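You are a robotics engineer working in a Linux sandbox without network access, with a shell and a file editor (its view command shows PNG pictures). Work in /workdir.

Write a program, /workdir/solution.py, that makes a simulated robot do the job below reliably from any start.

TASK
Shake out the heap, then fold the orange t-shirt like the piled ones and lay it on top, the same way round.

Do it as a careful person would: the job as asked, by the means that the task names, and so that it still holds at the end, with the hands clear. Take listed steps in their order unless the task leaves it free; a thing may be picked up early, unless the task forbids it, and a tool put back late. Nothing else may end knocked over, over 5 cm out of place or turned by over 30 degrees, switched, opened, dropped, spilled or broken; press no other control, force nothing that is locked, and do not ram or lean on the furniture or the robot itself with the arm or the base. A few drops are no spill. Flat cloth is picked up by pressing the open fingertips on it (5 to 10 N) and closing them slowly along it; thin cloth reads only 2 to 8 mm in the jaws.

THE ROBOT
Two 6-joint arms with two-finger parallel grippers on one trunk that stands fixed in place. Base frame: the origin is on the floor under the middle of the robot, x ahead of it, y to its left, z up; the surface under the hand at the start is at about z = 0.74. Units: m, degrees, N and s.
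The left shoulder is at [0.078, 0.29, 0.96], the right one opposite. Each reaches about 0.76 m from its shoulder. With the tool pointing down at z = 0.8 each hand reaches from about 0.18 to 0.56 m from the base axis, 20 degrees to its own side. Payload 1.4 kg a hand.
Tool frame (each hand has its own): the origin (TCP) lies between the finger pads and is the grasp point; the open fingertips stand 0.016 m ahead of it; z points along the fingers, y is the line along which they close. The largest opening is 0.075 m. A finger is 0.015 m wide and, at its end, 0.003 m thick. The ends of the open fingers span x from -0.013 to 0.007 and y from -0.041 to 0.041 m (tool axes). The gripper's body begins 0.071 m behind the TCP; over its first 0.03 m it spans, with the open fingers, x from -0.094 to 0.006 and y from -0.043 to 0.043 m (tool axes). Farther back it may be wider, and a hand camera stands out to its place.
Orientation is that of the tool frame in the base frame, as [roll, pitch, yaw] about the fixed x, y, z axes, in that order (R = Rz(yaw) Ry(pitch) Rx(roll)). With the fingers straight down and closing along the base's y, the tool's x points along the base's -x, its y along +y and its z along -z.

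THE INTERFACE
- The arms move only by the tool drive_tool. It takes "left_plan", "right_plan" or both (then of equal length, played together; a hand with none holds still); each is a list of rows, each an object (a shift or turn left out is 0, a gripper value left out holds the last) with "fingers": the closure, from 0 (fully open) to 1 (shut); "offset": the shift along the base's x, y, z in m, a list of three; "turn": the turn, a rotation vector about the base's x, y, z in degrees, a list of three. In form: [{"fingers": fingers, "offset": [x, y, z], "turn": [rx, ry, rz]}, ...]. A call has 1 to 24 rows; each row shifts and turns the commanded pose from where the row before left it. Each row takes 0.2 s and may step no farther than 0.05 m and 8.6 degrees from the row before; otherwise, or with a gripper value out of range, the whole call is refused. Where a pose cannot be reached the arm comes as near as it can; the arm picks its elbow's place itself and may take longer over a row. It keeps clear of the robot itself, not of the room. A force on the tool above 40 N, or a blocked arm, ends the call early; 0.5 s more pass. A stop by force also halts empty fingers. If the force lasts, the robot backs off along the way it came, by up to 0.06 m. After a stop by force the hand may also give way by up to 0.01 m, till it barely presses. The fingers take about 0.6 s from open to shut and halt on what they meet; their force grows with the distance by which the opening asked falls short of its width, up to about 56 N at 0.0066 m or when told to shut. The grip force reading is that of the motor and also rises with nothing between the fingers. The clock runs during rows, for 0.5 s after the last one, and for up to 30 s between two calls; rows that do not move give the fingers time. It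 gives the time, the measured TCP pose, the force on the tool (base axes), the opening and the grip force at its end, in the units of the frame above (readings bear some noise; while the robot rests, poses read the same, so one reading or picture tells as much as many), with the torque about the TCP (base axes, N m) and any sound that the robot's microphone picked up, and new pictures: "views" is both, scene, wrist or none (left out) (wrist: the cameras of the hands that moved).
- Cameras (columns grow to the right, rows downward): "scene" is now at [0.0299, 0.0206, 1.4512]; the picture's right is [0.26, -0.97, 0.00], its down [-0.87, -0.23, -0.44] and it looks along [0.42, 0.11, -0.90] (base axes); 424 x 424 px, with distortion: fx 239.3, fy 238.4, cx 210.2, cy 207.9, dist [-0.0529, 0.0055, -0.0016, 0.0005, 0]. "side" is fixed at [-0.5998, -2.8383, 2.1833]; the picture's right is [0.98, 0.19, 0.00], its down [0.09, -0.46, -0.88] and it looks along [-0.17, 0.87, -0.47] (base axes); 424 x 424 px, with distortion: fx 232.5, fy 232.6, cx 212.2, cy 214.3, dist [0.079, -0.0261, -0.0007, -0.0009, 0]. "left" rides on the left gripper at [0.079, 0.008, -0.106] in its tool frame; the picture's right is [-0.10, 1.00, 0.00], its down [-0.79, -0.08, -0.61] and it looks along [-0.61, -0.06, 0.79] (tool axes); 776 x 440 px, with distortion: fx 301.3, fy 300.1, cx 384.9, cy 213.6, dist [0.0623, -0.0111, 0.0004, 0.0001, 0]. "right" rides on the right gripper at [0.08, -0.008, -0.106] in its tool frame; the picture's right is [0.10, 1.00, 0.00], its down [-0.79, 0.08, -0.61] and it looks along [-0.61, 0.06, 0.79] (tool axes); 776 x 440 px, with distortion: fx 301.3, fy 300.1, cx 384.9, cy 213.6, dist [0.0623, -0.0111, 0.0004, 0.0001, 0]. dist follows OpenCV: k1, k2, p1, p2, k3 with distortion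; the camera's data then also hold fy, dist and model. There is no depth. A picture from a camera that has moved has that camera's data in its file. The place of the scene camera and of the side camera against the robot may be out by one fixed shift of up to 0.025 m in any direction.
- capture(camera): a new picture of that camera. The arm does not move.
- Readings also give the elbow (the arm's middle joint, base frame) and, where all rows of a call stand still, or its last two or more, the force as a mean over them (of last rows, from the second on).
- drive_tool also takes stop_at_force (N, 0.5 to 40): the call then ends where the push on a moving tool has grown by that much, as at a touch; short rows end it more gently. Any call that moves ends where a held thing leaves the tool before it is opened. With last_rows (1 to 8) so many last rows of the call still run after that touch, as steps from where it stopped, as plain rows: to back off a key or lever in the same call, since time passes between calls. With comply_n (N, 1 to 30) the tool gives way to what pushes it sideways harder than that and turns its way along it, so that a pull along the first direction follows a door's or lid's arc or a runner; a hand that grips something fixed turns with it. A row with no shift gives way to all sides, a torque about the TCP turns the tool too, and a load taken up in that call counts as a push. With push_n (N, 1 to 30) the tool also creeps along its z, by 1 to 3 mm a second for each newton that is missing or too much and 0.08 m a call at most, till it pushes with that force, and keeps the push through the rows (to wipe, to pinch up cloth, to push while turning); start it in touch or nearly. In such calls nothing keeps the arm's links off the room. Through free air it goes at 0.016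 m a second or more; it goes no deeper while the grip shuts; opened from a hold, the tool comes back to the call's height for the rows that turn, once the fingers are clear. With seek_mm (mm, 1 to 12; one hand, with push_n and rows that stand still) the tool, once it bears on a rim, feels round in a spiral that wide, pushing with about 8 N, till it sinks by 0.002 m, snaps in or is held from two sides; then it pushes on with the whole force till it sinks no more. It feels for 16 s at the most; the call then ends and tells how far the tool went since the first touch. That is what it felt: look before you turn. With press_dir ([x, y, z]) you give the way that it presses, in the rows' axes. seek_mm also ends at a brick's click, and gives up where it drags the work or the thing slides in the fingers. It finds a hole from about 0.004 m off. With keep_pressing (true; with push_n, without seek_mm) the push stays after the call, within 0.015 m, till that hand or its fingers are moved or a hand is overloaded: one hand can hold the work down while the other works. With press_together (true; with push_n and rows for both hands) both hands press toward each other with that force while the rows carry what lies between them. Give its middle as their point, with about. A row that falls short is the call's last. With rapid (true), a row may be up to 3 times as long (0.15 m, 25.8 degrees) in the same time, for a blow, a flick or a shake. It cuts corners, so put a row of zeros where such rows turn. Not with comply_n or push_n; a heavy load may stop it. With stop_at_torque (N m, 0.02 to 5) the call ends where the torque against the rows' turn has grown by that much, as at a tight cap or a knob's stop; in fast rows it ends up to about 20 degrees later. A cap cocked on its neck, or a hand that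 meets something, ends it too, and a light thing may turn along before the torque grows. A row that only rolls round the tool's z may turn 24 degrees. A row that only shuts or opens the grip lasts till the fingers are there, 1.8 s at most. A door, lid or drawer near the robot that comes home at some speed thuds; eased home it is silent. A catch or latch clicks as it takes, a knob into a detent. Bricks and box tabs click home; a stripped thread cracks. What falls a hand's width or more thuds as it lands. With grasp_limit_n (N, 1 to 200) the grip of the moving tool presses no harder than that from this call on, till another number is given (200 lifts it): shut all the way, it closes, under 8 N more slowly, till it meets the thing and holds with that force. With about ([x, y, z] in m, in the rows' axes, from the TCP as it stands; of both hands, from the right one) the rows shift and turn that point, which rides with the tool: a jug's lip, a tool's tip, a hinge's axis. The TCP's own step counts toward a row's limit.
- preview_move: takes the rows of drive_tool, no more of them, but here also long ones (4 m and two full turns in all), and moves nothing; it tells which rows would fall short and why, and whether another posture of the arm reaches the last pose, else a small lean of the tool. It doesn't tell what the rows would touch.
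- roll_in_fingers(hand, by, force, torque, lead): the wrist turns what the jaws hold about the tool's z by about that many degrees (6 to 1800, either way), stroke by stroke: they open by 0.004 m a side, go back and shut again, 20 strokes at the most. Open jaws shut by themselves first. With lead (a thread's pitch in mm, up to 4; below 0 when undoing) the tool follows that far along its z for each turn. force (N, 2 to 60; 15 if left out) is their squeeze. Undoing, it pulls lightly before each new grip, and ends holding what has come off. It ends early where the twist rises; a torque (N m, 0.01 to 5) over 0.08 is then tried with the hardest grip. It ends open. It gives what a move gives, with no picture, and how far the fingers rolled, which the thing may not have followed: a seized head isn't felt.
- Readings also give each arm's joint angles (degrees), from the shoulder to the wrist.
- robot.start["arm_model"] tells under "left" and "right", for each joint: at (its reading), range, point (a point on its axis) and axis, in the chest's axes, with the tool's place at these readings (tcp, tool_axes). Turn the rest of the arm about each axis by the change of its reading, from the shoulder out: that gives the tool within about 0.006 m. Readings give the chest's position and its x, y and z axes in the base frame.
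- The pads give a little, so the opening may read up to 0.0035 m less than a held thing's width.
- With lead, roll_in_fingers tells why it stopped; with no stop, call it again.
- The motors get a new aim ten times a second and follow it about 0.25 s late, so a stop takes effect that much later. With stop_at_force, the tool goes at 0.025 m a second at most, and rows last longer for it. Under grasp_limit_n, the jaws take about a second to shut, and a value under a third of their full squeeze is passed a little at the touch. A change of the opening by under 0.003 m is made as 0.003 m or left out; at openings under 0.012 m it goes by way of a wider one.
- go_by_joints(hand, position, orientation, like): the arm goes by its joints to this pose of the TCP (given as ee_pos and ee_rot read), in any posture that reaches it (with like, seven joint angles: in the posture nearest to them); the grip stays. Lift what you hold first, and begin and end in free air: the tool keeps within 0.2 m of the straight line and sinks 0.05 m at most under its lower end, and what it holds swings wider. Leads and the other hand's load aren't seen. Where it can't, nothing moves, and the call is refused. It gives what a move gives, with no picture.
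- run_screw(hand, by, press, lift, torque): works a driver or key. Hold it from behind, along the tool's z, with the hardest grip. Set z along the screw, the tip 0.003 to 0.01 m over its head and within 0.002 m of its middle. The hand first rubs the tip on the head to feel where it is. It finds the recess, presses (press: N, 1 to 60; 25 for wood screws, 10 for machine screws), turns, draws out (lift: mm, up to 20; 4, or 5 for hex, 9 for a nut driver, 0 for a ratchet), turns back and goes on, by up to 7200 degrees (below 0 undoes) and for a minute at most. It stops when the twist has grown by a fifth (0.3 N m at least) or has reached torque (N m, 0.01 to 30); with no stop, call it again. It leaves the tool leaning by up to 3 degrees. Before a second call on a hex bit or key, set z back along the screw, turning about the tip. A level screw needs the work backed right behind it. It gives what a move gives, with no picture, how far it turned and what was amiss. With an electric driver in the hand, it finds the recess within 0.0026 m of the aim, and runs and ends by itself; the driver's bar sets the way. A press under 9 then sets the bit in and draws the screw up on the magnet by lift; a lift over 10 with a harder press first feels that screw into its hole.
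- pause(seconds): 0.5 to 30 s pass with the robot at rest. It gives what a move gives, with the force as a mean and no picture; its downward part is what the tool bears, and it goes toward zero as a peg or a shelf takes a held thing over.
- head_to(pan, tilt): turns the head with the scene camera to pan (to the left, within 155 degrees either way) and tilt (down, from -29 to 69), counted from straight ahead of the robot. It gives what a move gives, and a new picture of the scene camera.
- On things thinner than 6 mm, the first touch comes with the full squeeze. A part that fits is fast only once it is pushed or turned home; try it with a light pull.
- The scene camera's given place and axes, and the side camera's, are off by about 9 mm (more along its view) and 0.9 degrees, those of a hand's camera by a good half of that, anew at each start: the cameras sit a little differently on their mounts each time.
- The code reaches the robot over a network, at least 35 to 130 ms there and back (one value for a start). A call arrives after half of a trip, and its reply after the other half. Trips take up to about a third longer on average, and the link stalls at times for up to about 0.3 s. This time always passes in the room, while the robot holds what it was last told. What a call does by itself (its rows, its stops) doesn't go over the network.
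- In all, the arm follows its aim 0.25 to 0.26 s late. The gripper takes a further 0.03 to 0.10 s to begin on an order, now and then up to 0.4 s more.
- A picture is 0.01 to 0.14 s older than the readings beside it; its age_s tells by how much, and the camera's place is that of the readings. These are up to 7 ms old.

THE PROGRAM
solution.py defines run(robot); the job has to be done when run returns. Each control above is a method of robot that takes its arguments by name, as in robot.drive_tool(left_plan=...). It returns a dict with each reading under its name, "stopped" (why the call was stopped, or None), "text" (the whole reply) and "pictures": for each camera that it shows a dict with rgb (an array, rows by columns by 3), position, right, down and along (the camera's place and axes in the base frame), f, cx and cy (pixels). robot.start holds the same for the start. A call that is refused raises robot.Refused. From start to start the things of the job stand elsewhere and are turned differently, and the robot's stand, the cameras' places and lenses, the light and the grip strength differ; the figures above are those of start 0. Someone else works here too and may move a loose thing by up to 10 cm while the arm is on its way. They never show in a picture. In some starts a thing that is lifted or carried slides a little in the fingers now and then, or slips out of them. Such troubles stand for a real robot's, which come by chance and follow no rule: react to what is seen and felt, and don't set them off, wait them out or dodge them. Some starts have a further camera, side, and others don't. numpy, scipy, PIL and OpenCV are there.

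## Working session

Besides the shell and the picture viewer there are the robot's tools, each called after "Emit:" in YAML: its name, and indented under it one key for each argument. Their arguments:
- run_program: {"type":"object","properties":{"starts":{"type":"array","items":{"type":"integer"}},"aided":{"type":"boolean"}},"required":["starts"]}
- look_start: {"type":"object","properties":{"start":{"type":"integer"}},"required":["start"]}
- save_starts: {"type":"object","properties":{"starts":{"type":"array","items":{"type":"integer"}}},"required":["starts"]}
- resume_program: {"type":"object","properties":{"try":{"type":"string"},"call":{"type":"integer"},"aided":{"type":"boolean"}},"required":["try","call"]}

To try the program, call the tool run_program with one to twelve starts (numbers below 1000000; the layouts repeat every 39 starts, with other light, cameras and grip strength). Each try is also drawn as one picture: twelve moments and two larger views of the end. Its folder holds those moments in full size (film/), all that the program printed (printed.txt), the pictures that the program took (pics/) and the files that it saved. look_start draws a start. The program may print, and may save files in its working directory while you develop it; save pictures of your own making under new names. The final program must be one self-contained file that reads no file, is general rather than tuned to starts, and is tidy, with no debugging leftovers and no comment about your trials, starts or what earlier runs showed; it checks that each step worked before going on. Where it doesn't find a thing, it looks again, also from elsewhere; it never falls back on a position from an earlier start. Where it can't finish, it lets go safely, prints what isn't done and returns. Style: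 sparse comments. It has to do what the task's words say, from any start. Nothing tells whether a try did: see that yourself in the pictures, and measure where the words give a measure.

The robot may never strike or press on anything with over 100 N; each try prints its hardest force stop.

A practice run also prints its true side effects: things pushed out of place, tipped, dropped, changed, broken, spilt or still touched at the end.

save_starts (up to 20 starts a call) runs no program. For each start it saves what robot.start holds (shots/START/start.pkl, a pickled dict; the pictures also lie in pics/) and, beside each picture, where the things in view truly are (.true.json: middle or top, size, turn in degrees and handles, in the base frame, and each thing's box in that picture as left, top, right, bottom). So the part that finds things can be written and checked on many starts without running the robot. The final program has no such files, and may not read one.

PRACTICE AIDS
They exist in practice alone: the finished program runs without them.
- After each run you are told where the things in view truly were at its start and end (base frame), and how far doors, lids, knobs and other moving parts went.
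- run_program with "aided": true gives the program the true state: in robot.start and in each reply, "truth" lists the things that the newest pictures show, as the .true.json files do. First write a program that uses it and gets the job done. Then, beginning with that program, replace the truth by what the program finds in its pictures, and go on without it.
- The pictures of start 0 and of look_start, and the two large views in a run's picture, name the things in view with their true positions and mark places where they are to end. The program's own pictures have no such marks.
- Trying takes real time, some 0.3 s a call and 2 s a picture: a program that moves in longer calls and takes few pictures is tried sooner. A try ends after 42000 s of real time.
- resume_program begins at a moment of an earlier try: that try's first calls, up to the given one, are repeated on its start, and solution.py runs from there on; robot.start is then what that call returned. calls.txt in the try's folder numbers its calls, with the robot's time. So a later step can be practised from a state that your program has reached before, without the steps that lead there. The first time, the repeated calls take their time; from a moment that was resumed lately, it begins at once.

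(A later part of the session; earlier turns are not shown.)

```bash
cd /workdir; cat dev/p4_job.py
```

```text
# ---------------------------------------------------------------- the job

GAZES = ((-8, 62), (-22, 58), (8, 58))
TRAY_HALF_WIDTH = .115
CREASE_AT_SHOULDER, CREASE_AT_HEM = .08, .053
PINCH_OPENING, HEM_OPENING, FOLD_OPENING = .04, .05, .056
INSET = .01
LEFT_REACH = .78
STAR_ON_PILE = -.015
PATS = ((-.025, 0), (-.048, .018), (-.048, -.018))
MOST_STEPS = 20


def crease_of(back, side):
    """The line along which a side is folded, from the shoulder toward the hem."""
    slant = np.degrees((CREASE_AT_HEM - CREASE_AT_SHOULDER) / .28)
    return back.moved(-.08, side * CREASE_AT_SHOULDER, side * slant)


def pair(frame, z, half, pitch, attitude):
    """Both hands across the frame, half to each side and pitched together; attitude(side) is a hand's own."""
    both = turn([0, 0, frame.angle]) @ turn([0, -pitch, 0])
    return {hand: (frame(0, SIDE[hand] * half, z), both @ attitude(SIDE[hand])) for hand in HANDS}


def by_corners(frame, height, half, pitch, spread, tilt=10):
    """Hands at two corners of an edge; spread turns their jaws from inward (0) to outward (1)."""
    return pair(frame, FLOOR + height, half, pitch,
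                lambda side: turn([-side * tilt, 0, 0]) @ facing(90 + side * (50 * spread - 25)))


def flanking(frame, z, half, pitch=0, tilt=60, roll=0):
    """Hands tilted in from the two sides, one finger over the other; roll turns an end over toward the robot."""
    return pair(frame, z, half, pitch, lambda side: facing(0, 0, -side * tilt) @ turn([0, 0, side * roll]))


def astride(frame, z, half, pitch):
    """Hands side by side that close along the first axis."""
    return pair(frame, z, half, pitch, lambda side: turn([-side * 32, 0, 0]) @ facing(-90))


def arch(start, end, height):
    """Poses on an arch from one to the other."""
    return [{hand: (tip + (end[hand][0] - tip) * (1 - np.cos(np.pi * share)) / 2
                    + UP * height * np.sin(np.pi * share),
                    turn(turn_between(attitude, end[hand][1]) * share) @ attitude)
             for hand, (tip, attitude) in start.items()} for share in np.linspace(0, 1, 7)[1:]]


def reaching(hand, tip, heading):
    """The attitude nearest to that heading in which the hand gets to a place on the table."""
    way = (tip - BASES[hand])[:2]
    far = np.linalg.norm(way)
    return facing(np.interp(far, (.55, .7), (heading, np.degrees(np.arctan2(way[1], way[0])))),
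                  np.interp(far, (.4, .55, .7), (5, 20, 48)))


def within_reach(frame, half):
    """The frame, drawn toward the left shoulder until the left hand gets to its place in it."""
    way = (frame(0, half) - BASES['left'])[:2]
    return Frame(*frame(0, 0)[:2] - way * max(1 - LEFT_REACH / np.linalg.norm(way), 0), frame.angle)


class Job:
    def __init__(self, robot):
        self.robot, self.arms = robot, Arms(robot)
        self.gaze, self.camera_shift, self.camera_turn = None, np.zeros(3), np.eye(3)
        self.scene = self.shirt = self.pile = self.cameras = None
        self.state, self.angle, self.misses, self.bias = HEAP, 0, 0, dict.fromkeys(HANDS, np.zeros(3))

    # -- looking

    def view(self, reading):
        view = View(reading['pictures']['scene'])
        view.position, view.axes = view.position + self.camera_shift, view.axes @ self.camera_turn
        return view

    def bare_view(self):
        """The head's latest view, without the arms."""
        view = self.view(self.arms.reading)
        for hand in HANDS:
            view.hide(Posture(hand, *self.arms.pose(hand)).balls)
        return view

    def see(self, scene):
        """Finds the shirt and the pile, and returns whether both show."""
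        self.scene, self.shirt, pile = scene, Shirt(scene), find_pile(scene)
        if self.state >= PACKET and scene.cover(ORANGE, PILE_TOP + .016)[drawn(FOLDED, self.pile)].mean() > 0:
            self.state = PILED
            return True
        if pile is None or self.shirt.area < .01:
            return False
        self.pile = self.arms.pile = pile
        state = self.shirt.state(self.angle)
        # What looks more folded than one step can have made it is a heap.
        self.state = state if state <= max(self.state, FACE_UP) + 1 else HEAP
        return True

    def look(self):
        self.arms.park()
        for gaze in GAZES:
            reading = (self.robot.capture(camera='scene') if gaze == self.gaze
                       else self.robot.head_to(pan=gaze[0], tilt=gaze[1]))
            self.gaze = gaze
            if self.see(self.view(reading)):
                return
        raise Failed('the shirt and the pile are not both in sight')

    def calibrate(self):
        """Sets the head's camera right by what the hands' cameras see from close by."""
        arms, scene, shirt = self.arms, self.scene, self.shirt.spread()
        left = ((shirt(-.02, 0, .79), facing(shirt.angle, -10)) if shirt
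                else (GRID[self.shirt.mask].mean(0) + UP * .84, facing(0, -10)))
        arms.travel(arms.arrange({'left': left, 'right': (self.pile(0, 0, .83), facing(self.pile.angle, -10))}),
                    rest=1, views='wrist')
        self.cameras = {hand: HandCamera(*arms.sight(hand)) for hand in HANDS}
        views = [(self.cameras[hand].view(*arms.sight(hand)), arms.pose(hand)[0], vec(.004, .004, .004, 3, 3, 3))
                 for hand in HANDS]
        shift = offset_between(scene.cover(ORANGE, TABLE + .005), views[0][0].cover(ORANGE, TABLE + .005))
        rough = scene.moved(np.r_[shift, 0, 0, 0], scene.position)
        self.see(rough)
        things = [(ORANGE, FLAT_EDGES, self.shirt.spread()), (TEAL, PILE_EDGES, self.pile)]
        cameras, _ = adjust([(rough, rough.position, vec(.02, .02, .02, .7, .7, .7))] + views,
                            [thing for thing in things if thing[2]], (.025, .02, .012, .008, .006))
        self.camera_shift = cameras[0].position - scene.position
        self.camera_turn = scene.axes.T @ cameras[0].axes
        arms.go(arms.arrange(shifted(arms.aim, UP * .07)))

    def standing(self, hand):
        """The true pose of the pressing fingertips, going by the cloth's edges in the hand's picture."""
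        picture, tip, attitude, opening = self.arms.sight(hand)
        view = self.cameras[hand].view(picture, tip, attitude, opening)
        true, agreement = self.shirt.align(view, jaws({hand: (tip, attitude)}, -opening)[hand][0])
        rotation = true.axes @ view.axes.T
        seen = true.position + rotation @ (tip - view.position)
        sure = agreement >= .8 and np.linalg.norm(seen - tip) <= .032
        if self.state == PACKET:
            ray = (tip - view.position) / np.linalg.norm(tip - view.position)
            if ray[2] > -.6:  # a grazing view of a thick edge tells no distance
                level = ray * (1, 1, 0) / np.linalg.norm(ray[:2])
                seen -= level * (level @ (seen - tip))
            sure &= np.linalg.norm((seen - tip)[:2]) < .015
        return (seen, rotation @ attitude) if sure else (vec(*(tip - self.bias[hand])[:2], seen[2]), attitude)

    def overhang(self, back, side, goal):
        """How far the crease lies outside its place, at the hem (left hand) and at the shoulder (right hand)."""
        view = self.bare_view()
        crease, excess = crease_of(self.shirt.follow(view, back, side, goal), side), {}
        for hand, stretch in (('left', (.19, .27)), ('right', (-.02, .04))):
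            points = np.array([crease(along, 0, TABLE + .012) for along in np.linspace(*stretch, 15)])
            found, offsets = view.ends(ORANGE, points, points * 0 + side * crease.axes[1], .04)
            excess[hand] = np.median(offsets[found]) if found.sum() > 3 else 0.
        return excess

    def landing(self):
        """How far ahead the held shirt lies on the pile, and its collar to the left."""
        view, star = self.bare_view(), find_star(self.view(self.arms.reading), self.pile)
        if star is None:
            view = self.peek()
            star = find_star(view, self.pile)
        return (0., 0.) if star is None else (star[0] - STAR_ON_PILE, collar_offset(view, self.pile))

    def peek(self):
        """The right hand's view when it stands up on the fold that it holds, set right by the pile's near edge."""
        arms, held = self.arms, dict(self.arms.aim)
        upright = held['right'][0] + UP * .005, astride(self.pile, 0, 0, 10)['right'][1]
        arms.carry(*arms.chain({**held, 'right': upright}), rest=1, views='wrist')
        view, tip = self.cameras['right'].view(*arms.sight('right')), arms.pose('right')[0]
        arms.carry(held)
        return adjust([(view, tip, vec(.006, .006, .003, 3, 3, 3))], [(TEAL, NEAR_EDGES, self.pile)], freedom=0)[0][0]

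    def tray_rim(self):
        """How far to the left the pile's tray goes where the shirt is folded."""
        return max(self.pile(x - self.pile.x, TRAY_HALF_WIDTH)[1] for x in (.36, .46))

    def berth(self):
        """Where the star of the open shirt can lie clear of the tray."""
        y = max(self.tray_rim() + .235, .095)
        return Frame(np.interp(y, (.1, .15), (.4, .418)), y, 5)

    # -- handling

    def aims(self, wish):
        return self.arms.arrange(shifted(wish, self.bias))

    def carry(self, *wishes, **options):
        self.arms.carry(*map(self.aims, wishes), **options)

    def swing(self, *wishes, **options):
        """Carries with as little turning of the wrists as the wishes allow."""
        self.arms.carry(*self.arms.chain(*(shifted(wish, self.bias) for wish in wishes)), **options)

    def set_down(self, poses, opening, force, dips=None):
        """Presses the open fingertips on the table at these places, and returns the poses that it took.

        The jaws are brought to these slopes (degrees along the tool's y) if any are given.
        """
        arms, places = self.arms, {hand: tip for hand, (tip, _) in poses.items()}
        clear = UP * (.025 + 1.5 * self.shirt.rise)
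        arms.travel(arms.arrange(shifted(parted(poses, .025), UP * .11)))
        ways, self.bias = [shifted(poses, clear + UP * .005)], dict.fromkeys(HANDS, np.zeros(3))
        for tries in range(3):
            arms.go(*ways, openings=[opening])
            arms.press(poses, force, views='wrist' if tries else 'both')
            if not tries and self.shirt.changed(self.bare_view()) > .06:
                raise Missed('the shirt does not lie where it was seen')
            better, right = {}, True
            for hand, pose in poses.items():
                aim, attitude = sunk(hand, pose, arms.pose(hand)[0][2] - .001)
                tip, true = self.standing(hand)
                self.bias[hand] = arms.pose(hand)[0] - tip
                miss = (places[hand] - tip)[:2]
                slope = np.cross(UP, true[:, 1]) * (np.degrees(true[2, 1]) - dips[hand] if dips else 0)
                right &= np.linalg.norm(miss) < .005 and np.linalg.norm(slope) < 2
                better[hand] = aim + vec(*miss, 0), turn(slope) @ attitude
            if right or tries == 2:
                return poses
            poses, ways = better, [shifted(arms.aim, clear), shifted(better, clear - UP * .007)]

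    def take(self, wish):
        """Pinches up the shirt at its edge with both hands, the outer fingers lower, and returns their poses."""
        poses = self.arms.arrange(wish, shifted(wish, UP * .04), level=True)
        middle, dip = GRID[self.shirt.mask].mean(0), 1.5 + self.misses
        dips = {hand: dip * np.sign((middle - tip)[:2] @ attitude[:2, 1]) for hand, (tip, attitude) in poses.items()}
        self.set_down({hand: (tip, attitude @ turn([dips[hand] * attitude[2, 2], 0, 0]))
                       for hand, (tip, attitude) in poses.items()}, PINCH_OPENING, 6 + self.misses, dips)
        self.arms.pinch(PINCH_OPENING)
        if not all(self.arms.holding(.0009)):
            raise Missed('the fingers got no hold of the shirt')
        return poses

    def straddle(self, wish, opening, *others, level=False):
        """Sets the lower fingertips of tilted jaws on the table at the wished places; the others are reached too."""
        fitted = self.arms.arrange(jaws(wish, opening), jaws(shifted(wish, UP * .04), opening), *others, level=level)
        poses = jaws({hand: (wish[hand][0], fitted[hand][1]) for hand in HANDS}, opening)
        return self.arms.grounded(self.set_down(poses, opening, 3), opening)

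    def slide(self, starts, ends):
        """Presses the fingertips on the cloth at the starts, and slides it to the ends."""
        arms = self.arms
        first, last = (arms.arrange({hand: (tip + UP * .003, reaching(hand, tip, 0)) for hand, tip in tips.items()})
                       for tips in (starts, ends))
        arms.travel(arms.arrange(shifted(first, UP * .1)))
        arms.go(shifted(first, UP * .03), openings=[.015])
        arms.press(first, 3)
        arms.go({hand: pressing(hand, vec(*tip[:2], arms.pose(hand)[0][2]), attitude, 3)
                 for hand, (tip, attitude) in last.items()}, speed=.025, stop_at_force=25)
        arms.go(*(shifted({hand: arms.pose(hand) for hand in HANDS}, UP * rise) for rise in (.015, .1)), speed=.1)

    def put_down(self):
        """Lowers whatever the hands still hold on to the free table, and lets go."""
        arms = self.arms
        arms.ease()
        if any(arms.holding()):
            middle = np.mean([tip for tip, _ in arms.aim.values()], 0)
            stops = [vec(*middle[:2], min(FLOOR + .05, middle[2]))]
            if middle[2] > .95 or middle[1] < self.tray_rim() + .08:
                berth, high = self.berth(), max(middle[2], 1.05)
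                stops = [vec(*middle[:2], high), berth(-.07, 0, high), berth(.14, 0, FLOOR + .05)]
            arms.go(*arms.chain(*(shifted(arms.aim, stop - middle) for stop in stops)), speed=.1)
        arms.let_go()

    # -- the steps

    def shake_out(self):
        """Lifts the shirt by its hem corners, or a heap by two corners of its outline, and shakes it out."""
        self.draw_out()
        shirt = self.shirt.spread()
        if shirt:
            grip, half = shirt.moved(HEM + .009), HALF_WIDTH - .011
            held, lifted = self.take(by_corners(grip, 0, half, 0, 0, 0)), grip.moved(.1)
        else:
            grip, half = self.shirt.corners((50, 50, 130, 90)[self.misses])
            tips = {hand: grip(0, side * half, FLOOR) for hand, side in SIDE.items()}
            held, lifted = self.take({h: (tip, reaching(h, tip, 0)) for h, tip in tips.items()}), self.berth()
        half += .006
        self.shake_and_lay(half, shifted(held, UP * .05 + grip.axes[0] * .01),
                           by_corners(grip.toward(lifted, .6), .15, half, 10, .3),
                           by_corners(lifted, .26, half, 30, .6))

    def draw_out(self):
        """Draws the shirt away from the trunk if the hands have no room at its near edge."""
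        shirt, middle = self.shirt.spread(), GRID[self.shirt.mask].mean(0)
        if shirt and min(shirt(HEM, across)[0] for across in (-.125, .125)) < (.25 if self.misses else .27):
            start, half = shirt.moved(.06), .1
            goal = Frame(.51, (shirt.y + self.berth().y) / 2, shirt.angle / 3).moved(.06)
        elif not shirt and middle[0] < .32:
            (start, half), goal = self.shirt.corners(50), self.berth().moved(.1)
        else:
            return
        self.slide(*({hand: frame(0, SIDE[hand] * half, FLOOR) for hand in HANDS} for frame in (start, goal)))
        self.look()

    def shake_and_lay(self, half, *lift):
        """Lifts the held shirt, shakes it and lays it face down, the collar toward the robot."""
        arms, place, length = self.arms, self.berth().moved(-COLLAR), COLLAR - HEM - .009

        def holding(along, height, pitch=45, spread=.8):
            return by_corners(place.moved(along), height, half, pitch, spread)

        self.carry(*lift, holding(.08, length + .05), speed=.2)
        high = self.aims(holding(.08, length + .08))
        low = shifted(high, -UP * .045)
        arms.play([high, low] * 3 + [low] * 2, rapid=True)
        self.carry(holding(-.03, length + .025), speed=.12)
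        self.carry(*(holding(along, height, pitch, 1) for along, height, pitch in (
            (-.02, length - .015, 45), (.05, length - .08, 35), (length - .16, .15, 15), (length - .07, .07, 5),
            (length - .01, .014, 5))), speed=.15)
        arms.play([arms.aim] * 2, openings=[.03])
        combed = shifted(arms.aim, {hand: vec(.035, SIDE[hand] * .035, 0) @ place.axes for hand in HANDS})
        arms.go(*(arms.arrange(shifted(parted(combed, out), UP * up)) for out, up in ((0, 0), (.01, .03), (.02, .1))),
                speed=.1)

    def smooth(self):
        """Strokes both sleeves outward, and so draws the shirt to where both hands can fold it."""
        back = self.shirt.face_down()
        goal = Frame(min(back.x, .42), back.y, back.angle)
        self.slide({hand: back(*self.shirt.cuff(back, side) + (.003, -side * .022), FLOOR)
                    for hand, side in SIDE.items()},
                   {hand: goal(-.045, side * .205, FLOOR) for hand, side in SIDE.items()})

    def fold_right(self):
        back, rim = self.shirt.face_down(), self.tray_rim()
        self.fold_side(back, -1, max(back.y - max(rim + .15, np.clip(rim + .19, .055, .07)), 0))

    def fold_left(self):
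        back = self.shirt.half_folded(self.angle)
        self.fold_side(back, 1, max(self.tray_rim() + .165 - back(-.08, 0)[1], 0))

    def fold_side(self, back, side, shift):
        """Draws the shirt outward by shift at a hem corner and a sleeve, and lays that side over the back."""
        hem = self.shirt.reach(back, side * .11, 1) - .02
        widest = .2 if side < 0 else np.clip(.26 - back(-.06, 0)[1], .15, .2)
        spots = {'left': vec(hem, self.shirt.edge(back, hem, side) - side * INSET),
                 'right': self.shirt.shoulder(back, side, widest, INSET)}
        headings = {'left': back.angle, 'right': back.angle + (55 if side > 0 else -45)}
        held = self.take({hand: (back(*spot, FLOOR), reaching(hand, back(*spot), headings[hand]))
                          for hand, spot in spots.items()})
        goal = back.moved(0, side * shift)
        crease = crease_of(goal, side)
        places = {hand: crease.local(goal(*spot))[:2] * vec(1, side) for hand, spot in spots.items()}
        lengths = {hand: radius - (.047 if side > 0 and hand == 'right' else .035)
                   for hand, (_, radius) in places.items()}
        laid = {'left': turn(crease.axes[0] * side * 45) @ held['left'][1],
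                'right': turn(-goal.axes[1] * 20) @ facing(goal.angle - side * 55)}
        sleeve_lift = (np.interp(goal(*spots['right'])[1] - self.tray_rim(), (-.04, -.01), (.06, 0))
                       + (.04 if side * shift > .01 else 0))

        def holding(out, up, share):
            poses = {}
            for hand, (along, radius) in places.items():
                radius = np.interp(out, (-1, 1), (lengths[hand], radius))
                height = .02 + max(up * radius, sleeve_lift if hand == 'right' and out >= 0 else 0)
                poses[hand] = (crease(along, side * out * radius, FLOOR + height),
                               turn(turn_between(held[hand][1], laid[hand]) * share) @ held[hand][1])
            return poses

        self.carry(shifted(held, UP * .012), holding(1, 0, 0), holding(.6, .35, .15), holding(0, .65, .55),
                   holding(-.5, .4, .9), holding(-1, 0, 1), speed=.1, views='scene')
        for _ in range(3):
            excess = self.overhang(back, side, goal)
            if max(excess.values()) < .004:
                break
            for hand in HANDS:
                lengths[hand] = min(lengths[hand] + np.clip(1.8 * excess[hand], -.008, .04), .135)
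            self.carry(holding(-1, 0, 1), speed=.05, views='scene')
        self.arms.let_go()
        self.angle = goal.angle

    def fold_hem(self):
        """Clasps the hem from both sides and carries it over on to the shoulders."""
        arms, (strip, length, _) = self.arms, self.shirt.box(self.angle)
        along = min(self.shirt.reach(strip, across, 1) for across in (-.04, .04)) - .018
        right, left = (self.shirt.edge(strip, along - .005, side) for side in (-1, 1))
        grip, half = strip.moved(along, (left + right) / 2), (left - right) / 2 + .012
        wish = flanking(grip, FLOOR, half)
        start = self.straddle(wish, HEM_OPENING, jaws(shifted(parted(wish, .025 - half), UP * .005), .02))
        under = arms.wedge(parted(start, .04 - half), HEM_OPENING)
        arms.gather(under, parted(under, -.02), HEM_OPENING, stop_at_force=25)
        if not all(arms.holding(.0012)):
            raise Missed('the fingers got no hold of the hem')
        start = self.aims(flanking(grip, FLOOR + .02, .018))
        over, laid = (self.aims(flanking(strip.moved(.046 - length), FLOOR + height, half, 15, 50, 112))
                      for height, half in ((.065, .018), (.04, .043)))
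        arms.carry(start, *map(arms.arrange, arch(start, over, .068)), speed=.12)
        arms.carry(laid, speed=.04)
        arms.unclasp(-strip.axes[0] * .035 + UP * .004)
        self.angle = strip.angle

    def stack(self):
        """Lifts the folded shirt by its fold and lays it on the pile."""
        packet, length, _ = self.shirt.box(self.angle)
        right, left = (self.shirt.edge(packet, length - .03, side) for side in (-1, 1))
        grip, half = packet.moved(0, (left + right) / 2), max((left - right) / 2 - .027, .045)
        right, left = (self.shirt.reach(grip, side * half, 1) for side in (-1, 1))
        grip = grip.moved((left + right) / 2, 0, np.degrees((right - left) / 2 / half)).moved(.01)
        start = self.straddle(astride(grip, FLOOR, half, -15 - 4 * self.misses), FOLD_OPENING, level=True)
        self.arms.gather(start, shifted(start, -grip.axes[0] * .037), FOLD_OPENING)
        if not all(self.arms.holding(.0052 - .001 * self.misses)):
            raise Missed('the fingers got no hold of the fold')
        half, high = half + .004, PILE_TOP + 2 * length + .005
        self.swing(*(astride(grip.moved(along), z, half, pitch) for along, z, pitch in (
            (-.045, FLOOR + .025, -10), (-.06, FLOOR + .08, -10), (-.105, FLOOR + .15, 0), (-.105, high, 10))),
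            speed=.12, views='scene')
        pile = find_pile(self.view(self.arms.reading))
        if pile and np.linalg.norm(self.pile.local(pile(0, 0))) > .008:
            self.pile = self.arms.pile = pile
        self.drape(grip.moved(-.105), half, length, high)

    def drape(self, start, half, length, high):
        """Sets the hanging collar down on the pile and draws the fold back, so that the front comes up."""
        over, end, skew = within_reach(self.pile.moved(.065, -.003), half), self.pile.moved(.036 - length, -.003), 0
        # Far out the left hand lies nearly level, and needs more room above the pile.
        low = PILE_TOP + np.interp(np.linalg.norm((end(0, half) - BASES['left'])[:2]), (.64, .72), (.028, .04))

        def holding(share, z):
            frame = over.toward(end, share)
            along_cloth = share * frame.axes[0] - (1 - share) * UP
            return shifted(astride(frame, z, half, 62 - 10 * share),
                           {hand: along_cloth * skew * SIDE[hand] for hand in HANDS})

        ways = [astride(start.toward(over, share), high, half, 10 + 52 * share) for share in (.25, .5, .75)]
        for tries_left in (2, 1, 0):
            down = [holding(0, high - .045), holding(.5, PILE_TOP + length - .006), holding(1, low)]
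            self.swing(*ways, holding(0, high), speed=.13)
            self.swing(*down, speed=.08, views='scene')
            ahead, aside = self.landing()
            farther = within_reach(over.moved(np.clip(-ahead, 0, .02)), half)
            gain = over.local(farther(0, 0))[0]
            if gain < .013 and abs(aside) < .011 or not tries_left:
                break
            ways, over, end = down[1::-1], farther, end.moved(gain)
            skew = np.clip(skew + aside * half / .13, -.014, .014)
        if ahead > .004:
            end = end.moved(-min(ahead, .02))
            self.swing(holding(1, low), speed=.04)
        self.arms.play([shifted(self.arms.aim, UP * rise) for rise in (0, .005, .01)], openings=[.03])
        self.arms.let_go()

    def pat(self):
        """Pats the shirt on the pile smooth, toward its fold."""
        arms = self.arms
        wishes = [{'right': (self.pile(*spot, PILE_TOP + .007), facing(self.pile.angle, -10))} for spot in PATS]
        arms.travel(arms.arrange(shifted(wishes[0], UP * .11)))
        for wish in wishes:
            down = arms.arrange(wish, shifted(wish, UP * .06), level=True)
            arms.go(shifted(down, UP * .06), openings=[.056])
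            arms.go(down, speed=.025, rest=1, stop_at_force=20)
            arms.go(shifted(down, UP * .06), speed=.08)
        arms.go(arms.arrange(shifted(wishes[-1], UP * .11)))

    # -- the whole

    def attempt(self, step):
        """Takes the step, lets go safely if it fails, and looks at what has come of it."""
        try:
            step()
        except Missed:
            self.arms.ease()
            self.arms.let_go()
        except Failed:
            self.put_down()
        self.look()

    def following(self, step):
        """The step that the shirt needs next."""
        if self.state == FACE_DOWN:
            return self.fold_right if step in (self.smooth, self.fold_right) else self.smooth
        return {ONE_SIDE_IN: self.fold_left, STRIP: self.fold_hem, PACKET: self.stack}.get(self.state, self.shake_out)

    def flaws(self):
        """What is amiss with the shirt on the pile."""
        below, above = (self.scene.cover(ORANGE, PILE_TOP + height) > 0 for height in (.008, .022))
        cells = self.pile.local(GRID[island(below & above)])[:, :2]
        off = np.abs(np.percentile(cells, [.2, 99.8], axis=0) - (FOLDED.min(0), FOLDED.max(0))).max()
        return ([f"an edge of the shirt is {off * 100:.1f} cm off the pile's"] * int(off > .025)
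                + ['its front does not show on top'] * (find_star(self.scene, self.pile) is None))

    def do(self):
        """Does the job and returns what is amiss."""
        self.look()
        self.calibrate()
        self.look()
        step = self.shake_out
        for _ in range(MOST_STEPS):
            self.attempt(step)
            if self.state == PILED:
                self.attempt(self.pat)
                return self.flaws()
            last, step = step, self.following(step)
            self.misses = self.misses + 1 if step == last else 0
            if self.misses > 3:
                break
        raise Failed(f"the step '{step.__name__.replace('_', ' ')}' does not work")

    def give_up(self):
        for step in (self.put_down, self.arms.park):
            with suppress(Failed, self.robot.Refused):
                step()


def run(robot):
    job = Job(robot)
    try:
        flaws = job.do()
    except (Failed, robot.Refused) as error:
        job.give_up()
        flaws = [f'the shirt is not folded and on the pile ({error})']
    for flaw in flaws:
        print('Not done:', flaw)
```

```bash
cd /workdir/dev; for f in bk.sh mk.sh v.py dbg.py pk3.py pk4.py fw.py en.py ee.py dry.py; do echo "=== $f"; cat $f; done; ls /workdir; ls /workdir/tries 2>/dev/null | tail -30
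```

```text
=== bk.sh
#!/bin/bash
cd /workdir/dev; cp p2_arm.py p2_$1.py; cp p3_see.py p3_$1.py; cp p4_job.py p4_$1.py; ./mk.sh dev/v.py
=== mk.sh
#!/bin/bash
cd /workdir; cat dev/p1_base.py dev/p2_arm.py dev/p3_see.py dev/p4_job.py > solution.py
[ "$1" = final ] || cat dev/dbg.py $@ >> solution.py
python3 -m py_compile solution.py && wc -l solution.py
=== v.py
NL = [0]
sight0 = Arms.sight
def sight(self, hand):
    s = sight0(self, hand); self.last_sight = s; self.last_truth = self.reading.get('truth'); return s
Arms.sight = sight
def landing(self):
    NL[0] += 1; r = self.arms.reading; before = r.get('truth')
    bare, star = self.bare_view(), find_star(self.view(r), self.pile)
    scene = None if star is None else (star[0] - STAR_ON_PILE, collar_offset(bare, self.pile))
    view = self.peek(); star = find_star(view, self.pile)
    wrist = None if star is None else (star[0] - STAR_ON_PILE, collar_offset(view, self.pile))
    after = self.robot.capture(camera='scene').get('truth')
    pickle.dump(dict(sight=self.arms.last_sight, shift=self.cameras['right'].shift, pile=(self.pile.x, self.pile.y, self.pile.angle), before=before, during=self.arms.last_truth, after=after, scene=scene, wrist=wrist), open('peek%d.pkl' % NL[0], 'wb'))
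    f = scene or wrist or (0., 0.)
    log('       landing', (np.array(f) * 1e3).round(), 'scene', scene and (np.array(scene) * 1e3).round(), 'wrist', wrist and (np.array(wrist) * 1e3).round())
    return f
Job.landing = landing
=== dbg.py


# ================================================================ development only
import os, time, traceback, pickle
START = int(os.getcwd().split('start')[-1].split('_')[0]) if 'start' in os.getcwd() else 0
LOG = open('log.txt', 'w')
def log(*a): print(*a, file=LOG, flush=True)
def truth_frames(T):
    o = [t for t in T if 'orange' in t['name']]; p = [t for t in T if 'teal' in t['name']]
    return (o[0] if o else None), (Frame(*p[0]['centre'][:2], p[0]['yaw'] + 90) if p else None)
def fs(f): return 'None' if f is None else '(%.3f %.3f %.1f)' % (f.x, f.y, f.angle)
class Spy:
    def __init__(s, robot): s.robot = robot; s.start = robot.start; s.Refused = robot.Refused; s.t0 = time.time(); s.job = None; s.n = 0; s.T = robot.start.get('truth')
    def __getattr__(s, name):
        def call(**k):
            fr = [f.name for f in traceback.extract_stack()[:-1] if f.name not in ('<module>', 'run', 'run0', 'play', 'go', '<listcomp>', 'see', 'attempt', 'shake_and_lay')]
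            fr = fr[fr.index('do') + 1:] if 'do' in fr else fr[-3:]
            tag = '>'.join(fr)
            if name == 'drive_tool' and 'views' not in k:
                for key, v in SPY_VIEWS.items():
                    if tag.startswith(key[0]) and key[1] in tag: k['views'] = v
            r = getattr(s.robot, name)(**k); s.n += 1
            line = '%03d %-28s t=%.0f/%.0f' % (s.n, tag, r.get('time', 0), time.time() - s.t0)
            if name == 'drive_tool':
                for h in HANDS:
                    if h + '_plan' in k:
                        R = Rotation.from_euler('xyz', r[h + '_ee_rot'], degrees=True).as_matrix(); p = np.array(r[h + '_ee_pos']) + TIP * R[:, 2]
                        line += ' | %s %s e%s F%s g%.4f' % (h[0], p.round(3), ((p - s.job.arms.aim[h][0]) * 1e3).round().astype(int), np.round(r.get(h + '_mean force', r[h + '_force'])).astype(int), r[h + '_finger_gap'])
            log(line)
            if r.get('stopped') or 'short by' in r.get('text', ''):
                t = [l for l in r['text'].split('\n') if 'short by' in l or 'stopped in' in l]; log('   !!', t, [(r[h + '_ee_rot'], r[h + '_joint angles']) for h in HANDS]); print('!!', s.n, tag, str(t)[2:32])
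            if r.get('truth') and r.get('pictures'):
                s.T = r['truth']; o, p = truth_frames(s.T)
                if o: log('      T', 'c',  o['centre'], 'top', o['top_z'], 'open', o['lies_open'], 'neck', o['neck'], 'own', o['own_corners'], 'pile', fs(p), 'corners', o['corners'])
            return r
        return call
SPY_VIEWS = {('stack', 'swing'): 'scene', ('fold_hem', 'carry'): 'scene'}
see0 = Job.see
def see(self, scene):
    ok = see0(self, scene); pickle.dump(scene, open('see%03d.pkl' % self.robot.n, 'wb'), protocol=4) if 0 else np.savez_compressed('see%03d.npz' % self.robot.n, rgb=(scene.rgb - 3).round().clip(0, 255).astype(np.uint8), position=scene.position, axes=scene.axes, focal=scene.focal, centre=scene.centre, lens=scene.lens); sh = self.shirt; sp = sh.spread(); hv = None
    msg = 'see: pile %s state %d area %.4f' % (fs(self.pile), self.state, sh.area)
    if sp: msg += ' spread %s ov %.3f hem %s' % (fs(sp), overlap(sh.mask, drawn(SHIRT, sp)), [round(float(sh.reach(sp, a, -1)), 3) for a in (.1, 0, -.1)])
    if .01 < sh.area < .07 and self.state != PILED: bx = sh.box(8); msg += ' box %s %.3f x %.3f' % (fs(bx[0]), 2 * bx[1], 2 * bx[2])
    if hv: msg += ' halved %s fold %.3f slope %.2f hemtips %s' % (fs(hv[0]), hv[1], hv[2], [round(float(sh.reach(hv[0], a, 1)), 3) for a in (.125, -.125)])
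    if self.robot.T:
        o, p = truth_frames(self.robot.T); f = sp or (hv and hv[0])
        if p and self.pile: msg += ' | pile err %s %.1f' % ((p.local(self.pile(0, 0))[:2] * 1e3).round(), self.pile.angle - p.angle)
        if o and f: msg += ' neck %s open %.2f top %.3f hem %s' % ((f.local(np.array(o['neck']))[:2] * 1e3).round(), o['lies_open'], o['top_z'], (f.local(np.array(o['own_corners'][:2]))[:, :2] * 1e3).round().tolist())
    log('   ', msg)
    return ok
Job.see = see
init0 = Job.__init__
def init(self, robot): init0(self, robot); robot.job = self
Job.__init__ = init
run0 = run
def closeup(spy):
    job = spy.job; p = job.pile
    if spy.T: p = truth_frames(spy.T)[1] or p
    job.arms.travel(job.arms.arrange({'right': (p(-.03, 0, .92), facing(p.angle, -5))}), views='wrist', openings=[.075])
    job.arms.travel(job.arms.arrange({'right': (p(-.03, -.1, .89), facing(80, 20))}), views='wrist')
    job.arms.park(views='scene')
    pickle.dump((job.camera_shift, job.camera_turn), open('cam.pkl', 'wb'))
    o, p = truth_frames(spy.T or [])
    if o and p: print('END c', (p.local(np.array(o['centre']))[:2] * 1e3).round(), 'top', o['top_z'], 'neck', (p.local(np.array(o['neck']))[:2] * 1e3).round())
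def run(robot):
    spy = Spy(robot)
    run0(spy)
    if spy.job.state == PILED: closeup(spy)
stand0 = Job.standing
def standing(self, hand):
    t0 = time.process_time(); out = stand0(self, hand); tip, att = self.arms.pose(hand)
    log('       stand', hand, 'off', ((out[0] - tip) * 1e3).round(), 'rot(tool)', (att.T @ turn_between(att, out[1])).round(1), 'slope %.1f' % np.degrees(out[1][2, 1]), 'agree %.2f' % AG[0], 'at', out[0][:2].round(3), 'cpu %.1f' % (time.process_time() - t0))
    return out
Job.standing = standing
align0 = Shirt.align
NA = [0]; AG = [0]
def align(self, view, tip):
    out = align0(self, view, tip); im = np.ascontiguousarray(np.nan_to_num(view.rgb, nan=60).clip(0, 255).astype(np.uint8)[:, :, ::-1])
    for x, y in out[0].project(self.rim()[0]).clip(-9, 999): cv2.circle(im, (int(x), int(y)), 1, (255, 0, 0), -1)
    AG[0] = out[1]; NA[0] += 1; cv2.imwrite('al%02d.jpg' % NA[0], im[:350]); return out
Shirt.align = align
down0 = Job.set_down
def set_down(self, wish, *a):
    log('       wish', {h: wish[h][0][:2].round(3).tolist() for h in wish}); return down0(self, wish, *a)
Job.set_down = set_down
cal0 = Job.calibrate
def calibrate(self):
    cal0(self); pickle.dump((self.camera_shift, self.camera_turn, {h: c.shift for h, c in self.cameras.items()}, self.gaze), open('state.pkl', 'wb'))
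Job.calibrate = calibrate
def restore(self, run):
    self.camera_shift, self.camera_turn, shifts, self.gaze = pickle.load(open('/workdir/runs/%s_start%d/state.pkl' % (run, START), 'rb'))
    self.cameras = {h: HandCamera.__new__(HandCamera) for h in HANDS}
    for h in HANDS: self.cameras[h].shift = shifts[h]
over0 = Job.overhang
def overhang(self, back, side, goal):
    e = over0(self, back, side, goal); v = self.bare_view(); f = self.shirt.follow(v, back, side, goal)
    log('       overhang', side, {h: round(float(x) * 1e3, 1) for h, x in e.items()}, 'body', (goal.local(f(0, 0))[:2] * 1e3).round(), round(f.angle - goal.angle, 1))
    A, B = np.meshgrid(np.arange(.27, -.19, -.002), np.arange(.24, -.24, -.002), indexing='ij')
    im = np.ascontiguousarray(np.nan_to_num(v.sample(f.world(np.dstack([A, B, A * 0 + .75])))).clip(0, 255).astype(np.uint8)[:, :, ::-1])
    for y in (0, -.08, .08): cv2.line(im, (int((.24 - y) / .002), 0), (int((.24 - y) / .002), 230), (255, 255, 0), 1)
    cv2.imwrite('ov%03d.jpg' % self.robot.n, im); return e
Job.overhang = overhang
land0 = Job.landing
def landing(self):
    f = land0(self); log('       landing', (np.array(f) * 1e3).round()); return f
Job.landing = landing
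def minit(self, *a): Exception.__init__(self, *a); log('   ' + type(self).__name__.upper(), *a); print(type(self).__name__, *a)
Failed.__init__ = minit
ch0 = Shirt.changed
def changed(self, view):
    c = ch0(self, view); log('       changed %.3f' % c); return c
Shirt.changed = changed
=== pk3.py
import sys, pickle, glob
exec(''.join(open('/workdir/dev/'+f).read() for f in ('p1_base.py','p2_arm.py','p3_see.py','p4_job.py')))
sys.path.insert(0,'/workdir/dev'); from sv import rect
def tr(T):
    o=[t for t in T if 'orange' in t['name']][0]; p=[t for t in T if 'teal' in t['name']]
    return o,(Frame(*p[0]['centre'][:2],p[0]['yaw']+90) if p else None)
def r(x): return '     -     ' if x is None else '%5.0f %5.0f'%tuple(np.array(x)[:2]*1e3)
ims=[]
for f in sys.argv[1:]:
    d=pickle.load(open(f,'rb')); pile=Frame(*d['pile']); P=tr(d['during'])[1] or pile
    o=tr(d['during'])[0]; n=P.local(np.array(o['neck'])); c=P.local(np.array(o['centre']))
    cam=HandCamera.__new__(HandCamera); cam.shift=d['shift']; v0=cam.view(*d['sight']); tip=d['sight'][1]
    v=adjust([(v0, tip, vec(.006, .006, .003, 3, 3, 3))], [(TEAL, NEAR_EDGES, pile)], freedom=0)[0][0]
    s=find_star(v,pile); z=PILE_TOP+.016
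    pts=np.array([pile(a,-.077,z) for a in np.linspace(.015,.05,12)]); fo,of=v.ends(ORANGE,pts,0*pts-pile.axes[1],.04); side=-np.median(of[fo]) if fo.sum()>3 else np.nan
    B=np.linspace(-.05,.05,21); pts=np.array([pile(.083,b,z) for b in B]); f2,o2=v.ends(ORANGE,pts,0*pts+pile.axes[0],.04); far=np.median(o2[f2]); sl=np.degrees(np.polyfit(B[f2],o2[f2],1)[0])
    name=f.split('start')[-1][:-4].replace('/peek',':')
    print('%-6s neck %s c %s rot %4.0f | scene %s | star %s side %4.0f (%d) far %4.0f slope %4.0f  dtip %s'%(name,r(n),r(c),np.degrees(np.arctan2(*(n-c)[1::-1])),r(d['scene']),r(s),side*1e3,fo.sum(),far*1e3,-sl,(pile.axes@(v.position+v.axes@v0.axes.T@(tip-v0.position)-tip)*1e3).round()))
    v.rgb=np.nan_to_num(v.rgb,nan=30); sc=.26/260
    im=rect(v,pile,z,(-.13,.13),(-.13,.13),sc)[:260,:260].copy()
    cv2.polylines(im,[np.round((.13-FOLDED[:,::-1])/sc).astype(np.int32)],True,(0,255,255),1)
    cv2.circle(im,(int((.13-n[1])/sc),int((.13-n[0])/sc)),2,(255,0,255),-1)
    cv2.putText(im,name,(5,255),0,.5,(255,255,255),1); ims.append(im)
while len(ims)%6: ims.append(ims[0]*0)
cv2.imwrite('/workdir/m.png',np.vstack([np.hstack(ims[i:i+6]) for i in range(0,len(ims),6)])[:,:,::-1])
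=== pk4.py
import sys, pickle, glob
exec(''.join(open('/workdir/dev/'+f).read() for f in ('p1_base.py','p2_arm.py','p3_see.py','p4_job.py')))
sys.path.insert(0,'/workdir/dev'); import vis
def tr(T):
    o=[t for t in T if 'orange' in t['name']][0]; p=[t for t in T if 'teal' in t['name']]
    return o,(Frame(*p[0]['centre'][:2],p[0]['yaw']+90) if p else None)
R={}
def slope(v,pile,q,half,z):
    B=np.linspace(-half,half,21); pts=np.array([pile(.075,q+b,z) for b in B]); f,o=v.ends(ORANGE,pts,0*pts+pile.axes[0],.045)
    return -np.polyfit(B[f],o[f],1)[0], np.mean(o[f])
for f in sys.argv[1:]:
    d=pickle.load(open(f,'rb')); pile=Frame(*d['pile']); P=tr(d['during'])[1] or pile
    o=tr(d['during'])[0]; n=P.local(np.array(o['neck'])); c=P.local(np.array(o['centre']))
    cam=HandCamera.__new__(HandCamera); cam.shift=d['shift']; v0=cam.view(*d['sight']); tip=d['sight'][1]
    for name,sp in (('raw',None),('6/3',vec(.006,.006,.003,3,3,3)),('6/1',vec(.006,.006,.003,1,1,3)),('3/2',vec(.003,.003,.002,2,2,2)),('8/2',vec(.008,.008,.001,2,2,3))):
        v=v0 if sp is None else adjust([(v0,tip,sp)],[(TEAL,NEAR_EDGES,pile)],freedom=0)[0][0]
        s=find_star(v,pile)
        if s is None: continue
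        for half in (.04,.055):
            sl,far=slope(v,pile,s[1],half,PILE_TOP+.016)
            R.setdefault((name,half),[]).append([*s,sl,far,*c[:2],*n[:2]])
for k,r in R.items():
    r=np.array(r); one=np.ones(len(r)); out='%s n=%d'%(k,len(r))
    for nm,X,y in (('c_al',[r[:,0]],r[:,4]),('c_ac',[r[:,1]],r[:,5]),('s',[r[:,1],r[:,2]],(r[:,5]+r[:,7])/2),('n_al',[r[:,0],r[:,3]],r[:,6])):
        A=np.c_[np.array(X).T,one]; w=np.linalg.lstsq(A,y,rcond=None)[0]; out+=' | %s %s sd %.1f'%(nm,w.round(3),(A@w-y).std()*1e3)
    print(out)
=== fw.py
import sys,glob,re,pickle,os
exec(''.join(open(f'/workdir/dev/{n}.py').read() for n in('p1_base','p2_arm','p3_see','p4_job')))
sys.path.insert(0,'/workdir/dev'); import vis
for d in sys.argv[1:]:
    if not os.path.exists(d+'/cam.pkl'): continue
    L=open(d+'/log.txt').read(); fs=sorted(glob.glob(d+'/pics/*_scene.png')); sh,tw=pickle.load(open(d+'/cam.pkl','rb'))
    def vw(f): v=View(vis.load(f)); v.position=v.position+sh; v.axes=v.axes@tw; return v
    j=Job.__new__(Job); j.pile=Frame(*map(float,re.findall(r'see: pile \(([^)]*)\)',L)[-1].split())); j.state=PACKET; j.angle=0
    s=find_star(vw(fs[-2]),j.pile); j.see(vw(fs[-1]))
    cells=j.pile.local(GRID[island((j.scene.cover(ORANGE, PILE_TOP + .008) > 0)&(j.scene.cover(ORANGE, PILE_TOP + .022) > 0))])[:, :2]
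    print(d[5:],None if s is None else (s*1e3).round(),j.state,((np.percentile(cells,[.2,99.8],axis=0)-(FOLDED.min(0),FOLDED.max(0)))*1e3).round().T.ravel(),j.flaws())
=== en.py
# en.py dirs : packet on the table, end from above, end close-up (two runs a row)
import sys,subprocess,cv2,numpy as np
src=open('/workdir/dev/ga.py').read().replace("np.hstack(ims+[im,cu])","np.hstack([ims[3],im,cu])").replace("cv2.imwrite('/workdir/m.png',np.vstack(rows)[:,:,::-1])","sheet(rows,2)")
exec(src)
=== ee.py
# ee.py dirs : end corners in the true pile frame
import sys,re,numpy as np,ast
sys.path.insert(0,'/workdir/dev'); from sv import *
def g(T,k): return np.array(ast.literal_eval(re.search(k+r' (\[\[.*?\]\]|\[.*?\])',T).group(1)))
for d in sys.argv[1:]:
    L=open(d+'/log.txt').read().split('\n'); T=[l for l in L if ' T c' in l]
    if not T: continue
    l=T[-1]; p=Frame(*map(float,re.search(r'pile \(([^)]*)\)',l).group(1).split()))
    c=p.local(g(l,'corners'))[:,:2]*1e3
    land=[x.split('landing')[1] for x in L if 'landing' in x]
    print(d[5:].replace('_start','/'),'c',(p.local(g(l,' c'))[:2]*1e3).round(),'neck',(p.local(g(l,'neck'))[:2]*1e3).round(),c.round().astype(int).tolist(),land)
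=== dry.py
import sys,os,pickle,json,numpy as np,traceback
from scipy.spatial.transform import Rotation as Rot
exec(''.join(open(f'/workdir/dev/{n}.py').read() for n in('p1_base','p2_arm','p3_see','p4_job')))
def tf(T):
    o=[t for t in T if 'orange' in t['name']][0]; c=np.array(o['own_corners']); hem=c[:2].mean(0); d=o['neck']-hem; a=np.degrees(np.arctan2(d[1],d[0]))
    p=[t for t in T if 'teal' in t['name']][0]
    return Frame(*hem[:2],a).moved(.219),Frame(*p['centre'][:2],p['yaw']+90)
Job.standing=lambda s,h:(vec(*s.wish[h][0][:2],s.arms.pose(h)[0][2]),s.wish[h][1])
d0=Job.set_down
def sd(s,w,*a): r=d0x(s,w,*a); s.bias=dict.fromkeys(HANDS,np.zeros(3)); return r
def d0x(s,w,*a): s.wish={h:(p[0]*vec(1,1,0)+UP*(.743+abs(p[1][2,1])*a[0]/2),p[1]) for h,p in w.items()}; return d0(s,w,*a)
Job.set_down=sd
class Fake:
    class Refused(Exception): pass
    def __init__(s,n):
        s.start=pickle.load(open(f'/workdir/shots/{n%39}/start.pkl','rb'))
        s.truth=json.load(open(f'/workdir/shots/{n%39}/pics/000_scene.true.json'))['things']
        s.r=dict(s.start,stopped=None,text=''); s.stats={}; s.pile=None
        s.p={h:np.array(s.r[h+'_ee_pos']) for h in HANDS}
        s.R={h:Rot.from_euler('xyz',s.r[h+'_ee_rot'],degrees=True) for h in s.p}
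    def drive_tool(s,left_plan=None,right_plan=None,rapid=False,**k):
        s.r=dict(s.r); st=traceback.extract_stack(); fr=[f for f in st if f.filename=='<string>']
        tag='%s:%d>%s'%(fr[0].name,fr[0].lineno,fr[1].name if len(fr)>2 else '')
        for i in range(len(left_plan or right_plan)):
            A={}
            for h,pl in(('left',left_plan),('right',right_plan)):
                if pl:
                    row=pl[i]; m=3 if rapid else 1
                    if np.linalg.norm(row['offset'])>.05*m or np.linalg.norm(row['turn'])>8.6*m: print('REFUSED',tag,row)
                    s.p[h]=s.p[h]+row['offset']; s.R[h]=Rot.from_rotvec(row['turn'],degrees=True)*s.R[h]
                    if 'fingers' in row: s.r[h+'_finger_gap']=round(max(.007,.075*(1-row['fingers'])),4)
                R=s.R[h].as_matrix(); tip=s.p[h]+TIP*R[:,2]; A[h]=a=Posture(h,tip,R)
                tr=a.clearance
                s.note(tag,'slack'+h[0],a.slack,-2); s.note(tag,'trunk'+h[0],tr*1e3,4)
                if 'travel' in [f.name for f in fr]: s.note(tag,'z'+h[0],(tip[2]-(.82 if np.linalg.norm(s.pile.local(tip)[:2])<.16 else .75))*1e3,8)
                p=s.p[h].copy(); p[2]=max(p[2],.743-.016*R[2,2])
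                s.r[h+'_ee_pos']=p.tolist(); s.r[h+'_ee_rot']=s.R[h].as_euler('xyz',degrees=True).tolist(); s.r[h+'_force']=[0,0,7]
            if os.environ.get('V') and min(a.slack for a in A.values())<-2: print(tag,{h:(s.p[h].round(3),a.joints.round()) for h,a in A.items() if a.slack<-2})
            s.note(tag,'gap',gaps(A['left'].balls[None],A['right'].balls[None])[0,0]*1e3,25)
        s.r['time']+=.5+.2*len(left_plan or right_plan)
        return s.r
    def note(s,tag,k,v,lim):
        if v<lim: d=s.stats.setdefault(tag,{}); d[k]=min(d.get(k,1e9),round(float(v)))
def dpeek(j):
    arms, held = j.arms, dict(j.arms.aim)
    upright = held['right'][0] + UP * .005, astride(j.pile, 0, 0, 10)['right'][1]
    arms.carry(*arms.chain({**held, 'right': upright}), rest=1)
    tip,att=arms.aim['right']; cam=tip+att@vec(.08,-.008,-.122)
    if os.environ.get('P'): print('   pile %.2f %.2f %d cam'%(j.pile.x,j.pile.y,j.pile.angle),(j.pile.local(cam)*1e3).round(),'looks',(j.pile.axes@att@vec(-.61,.06,.79)).round(2),'turn %.0f left %.0f'%tuple(np.linalg.norm(turn_between(held[h][1],arms.aim[h][1])) for h in HANDS[::-1]))
    arms.carry(held)
if __name__=='__main__':
  for n in (map(int,sys.argv[1:]) if sys.argv[1:] else range(20)):
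    r=Fake(n); j=Job(r); S,j.pile=tf(r.truth); r.pile=j.pile; a=j.arms; a.pile=j.pile; arrange=a.arrange; j.bare_view=lambda:0
    a.park()
    a.travel(arrange({'left': (S(-.02, 0, .79), facing(S.angle, -10)),'right': (j.pile(0, 0, .83), facing(j.pile.angle, -10))})); a.go(arrange(shifted(a.aim,UP*.07)))
    def shape(c,f): sh=Shirt.__new__(Shirt); sh.mask=drawn(c,f); sh.rise=0; sh.changed=lambda v:0; sh.spread=sh.face_down=lambda:f; sh.half_folded=lambda a:f; j.shirt=sh
    shape(SHIRT,S)
    def look(): a.park(); shape(SHIRT,Frame(.51,(S.y+j.berth().y)/2,S.angle/3))
    j.look=look; j.overhang=lambda *a:dict(left=0,right=0); Q=[vec(.015,0),vec(-.015,.02*(-1)**n)]; j.view=lambda r:0; find_pile=lambda v:None; j.landing=lambda:(dpeek(j),Q.pop())[1]
    j.shake_out(); a.park(); S=j.berth().moved(.03); shape(SHIRT*(-1,.9),S); j.smooth(); a.park(); S=Frame(.41,S.y,S.angle); rim=j.tray_rim(); shape(SHIRT*(-1,1),S)
    j.fold_right(); a.park(); G=S.moved(0,-max(S.y-max(rim+.15,np.clip(rim+.19,.055,.07)),0)); shape(SHIRT*(-1,1),G)
    j.fold_left(); a.park(); S=G.moved(0,max(rim+.165-G(-.08,0)[1],0)); shape(np.c_[-SHIRT[:,0]*.94-.008,SHIRT[:,1].clip(-.06,.06)],S)
    j.fold_hem(); a.park(); shape(np.c_[(-SHIRT[:,0]).clip(-1,.045),SHIRT[:,1].clip(-.075,.075)],S); j.stack(); a.park(); j.pat(); a.park()
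    print(n,'t %.0f'%(r.r['time']),r.stats)
__pycache__
dev
m.png
m1.png
pics
runs
shots
solution.py
start0
top.png
```

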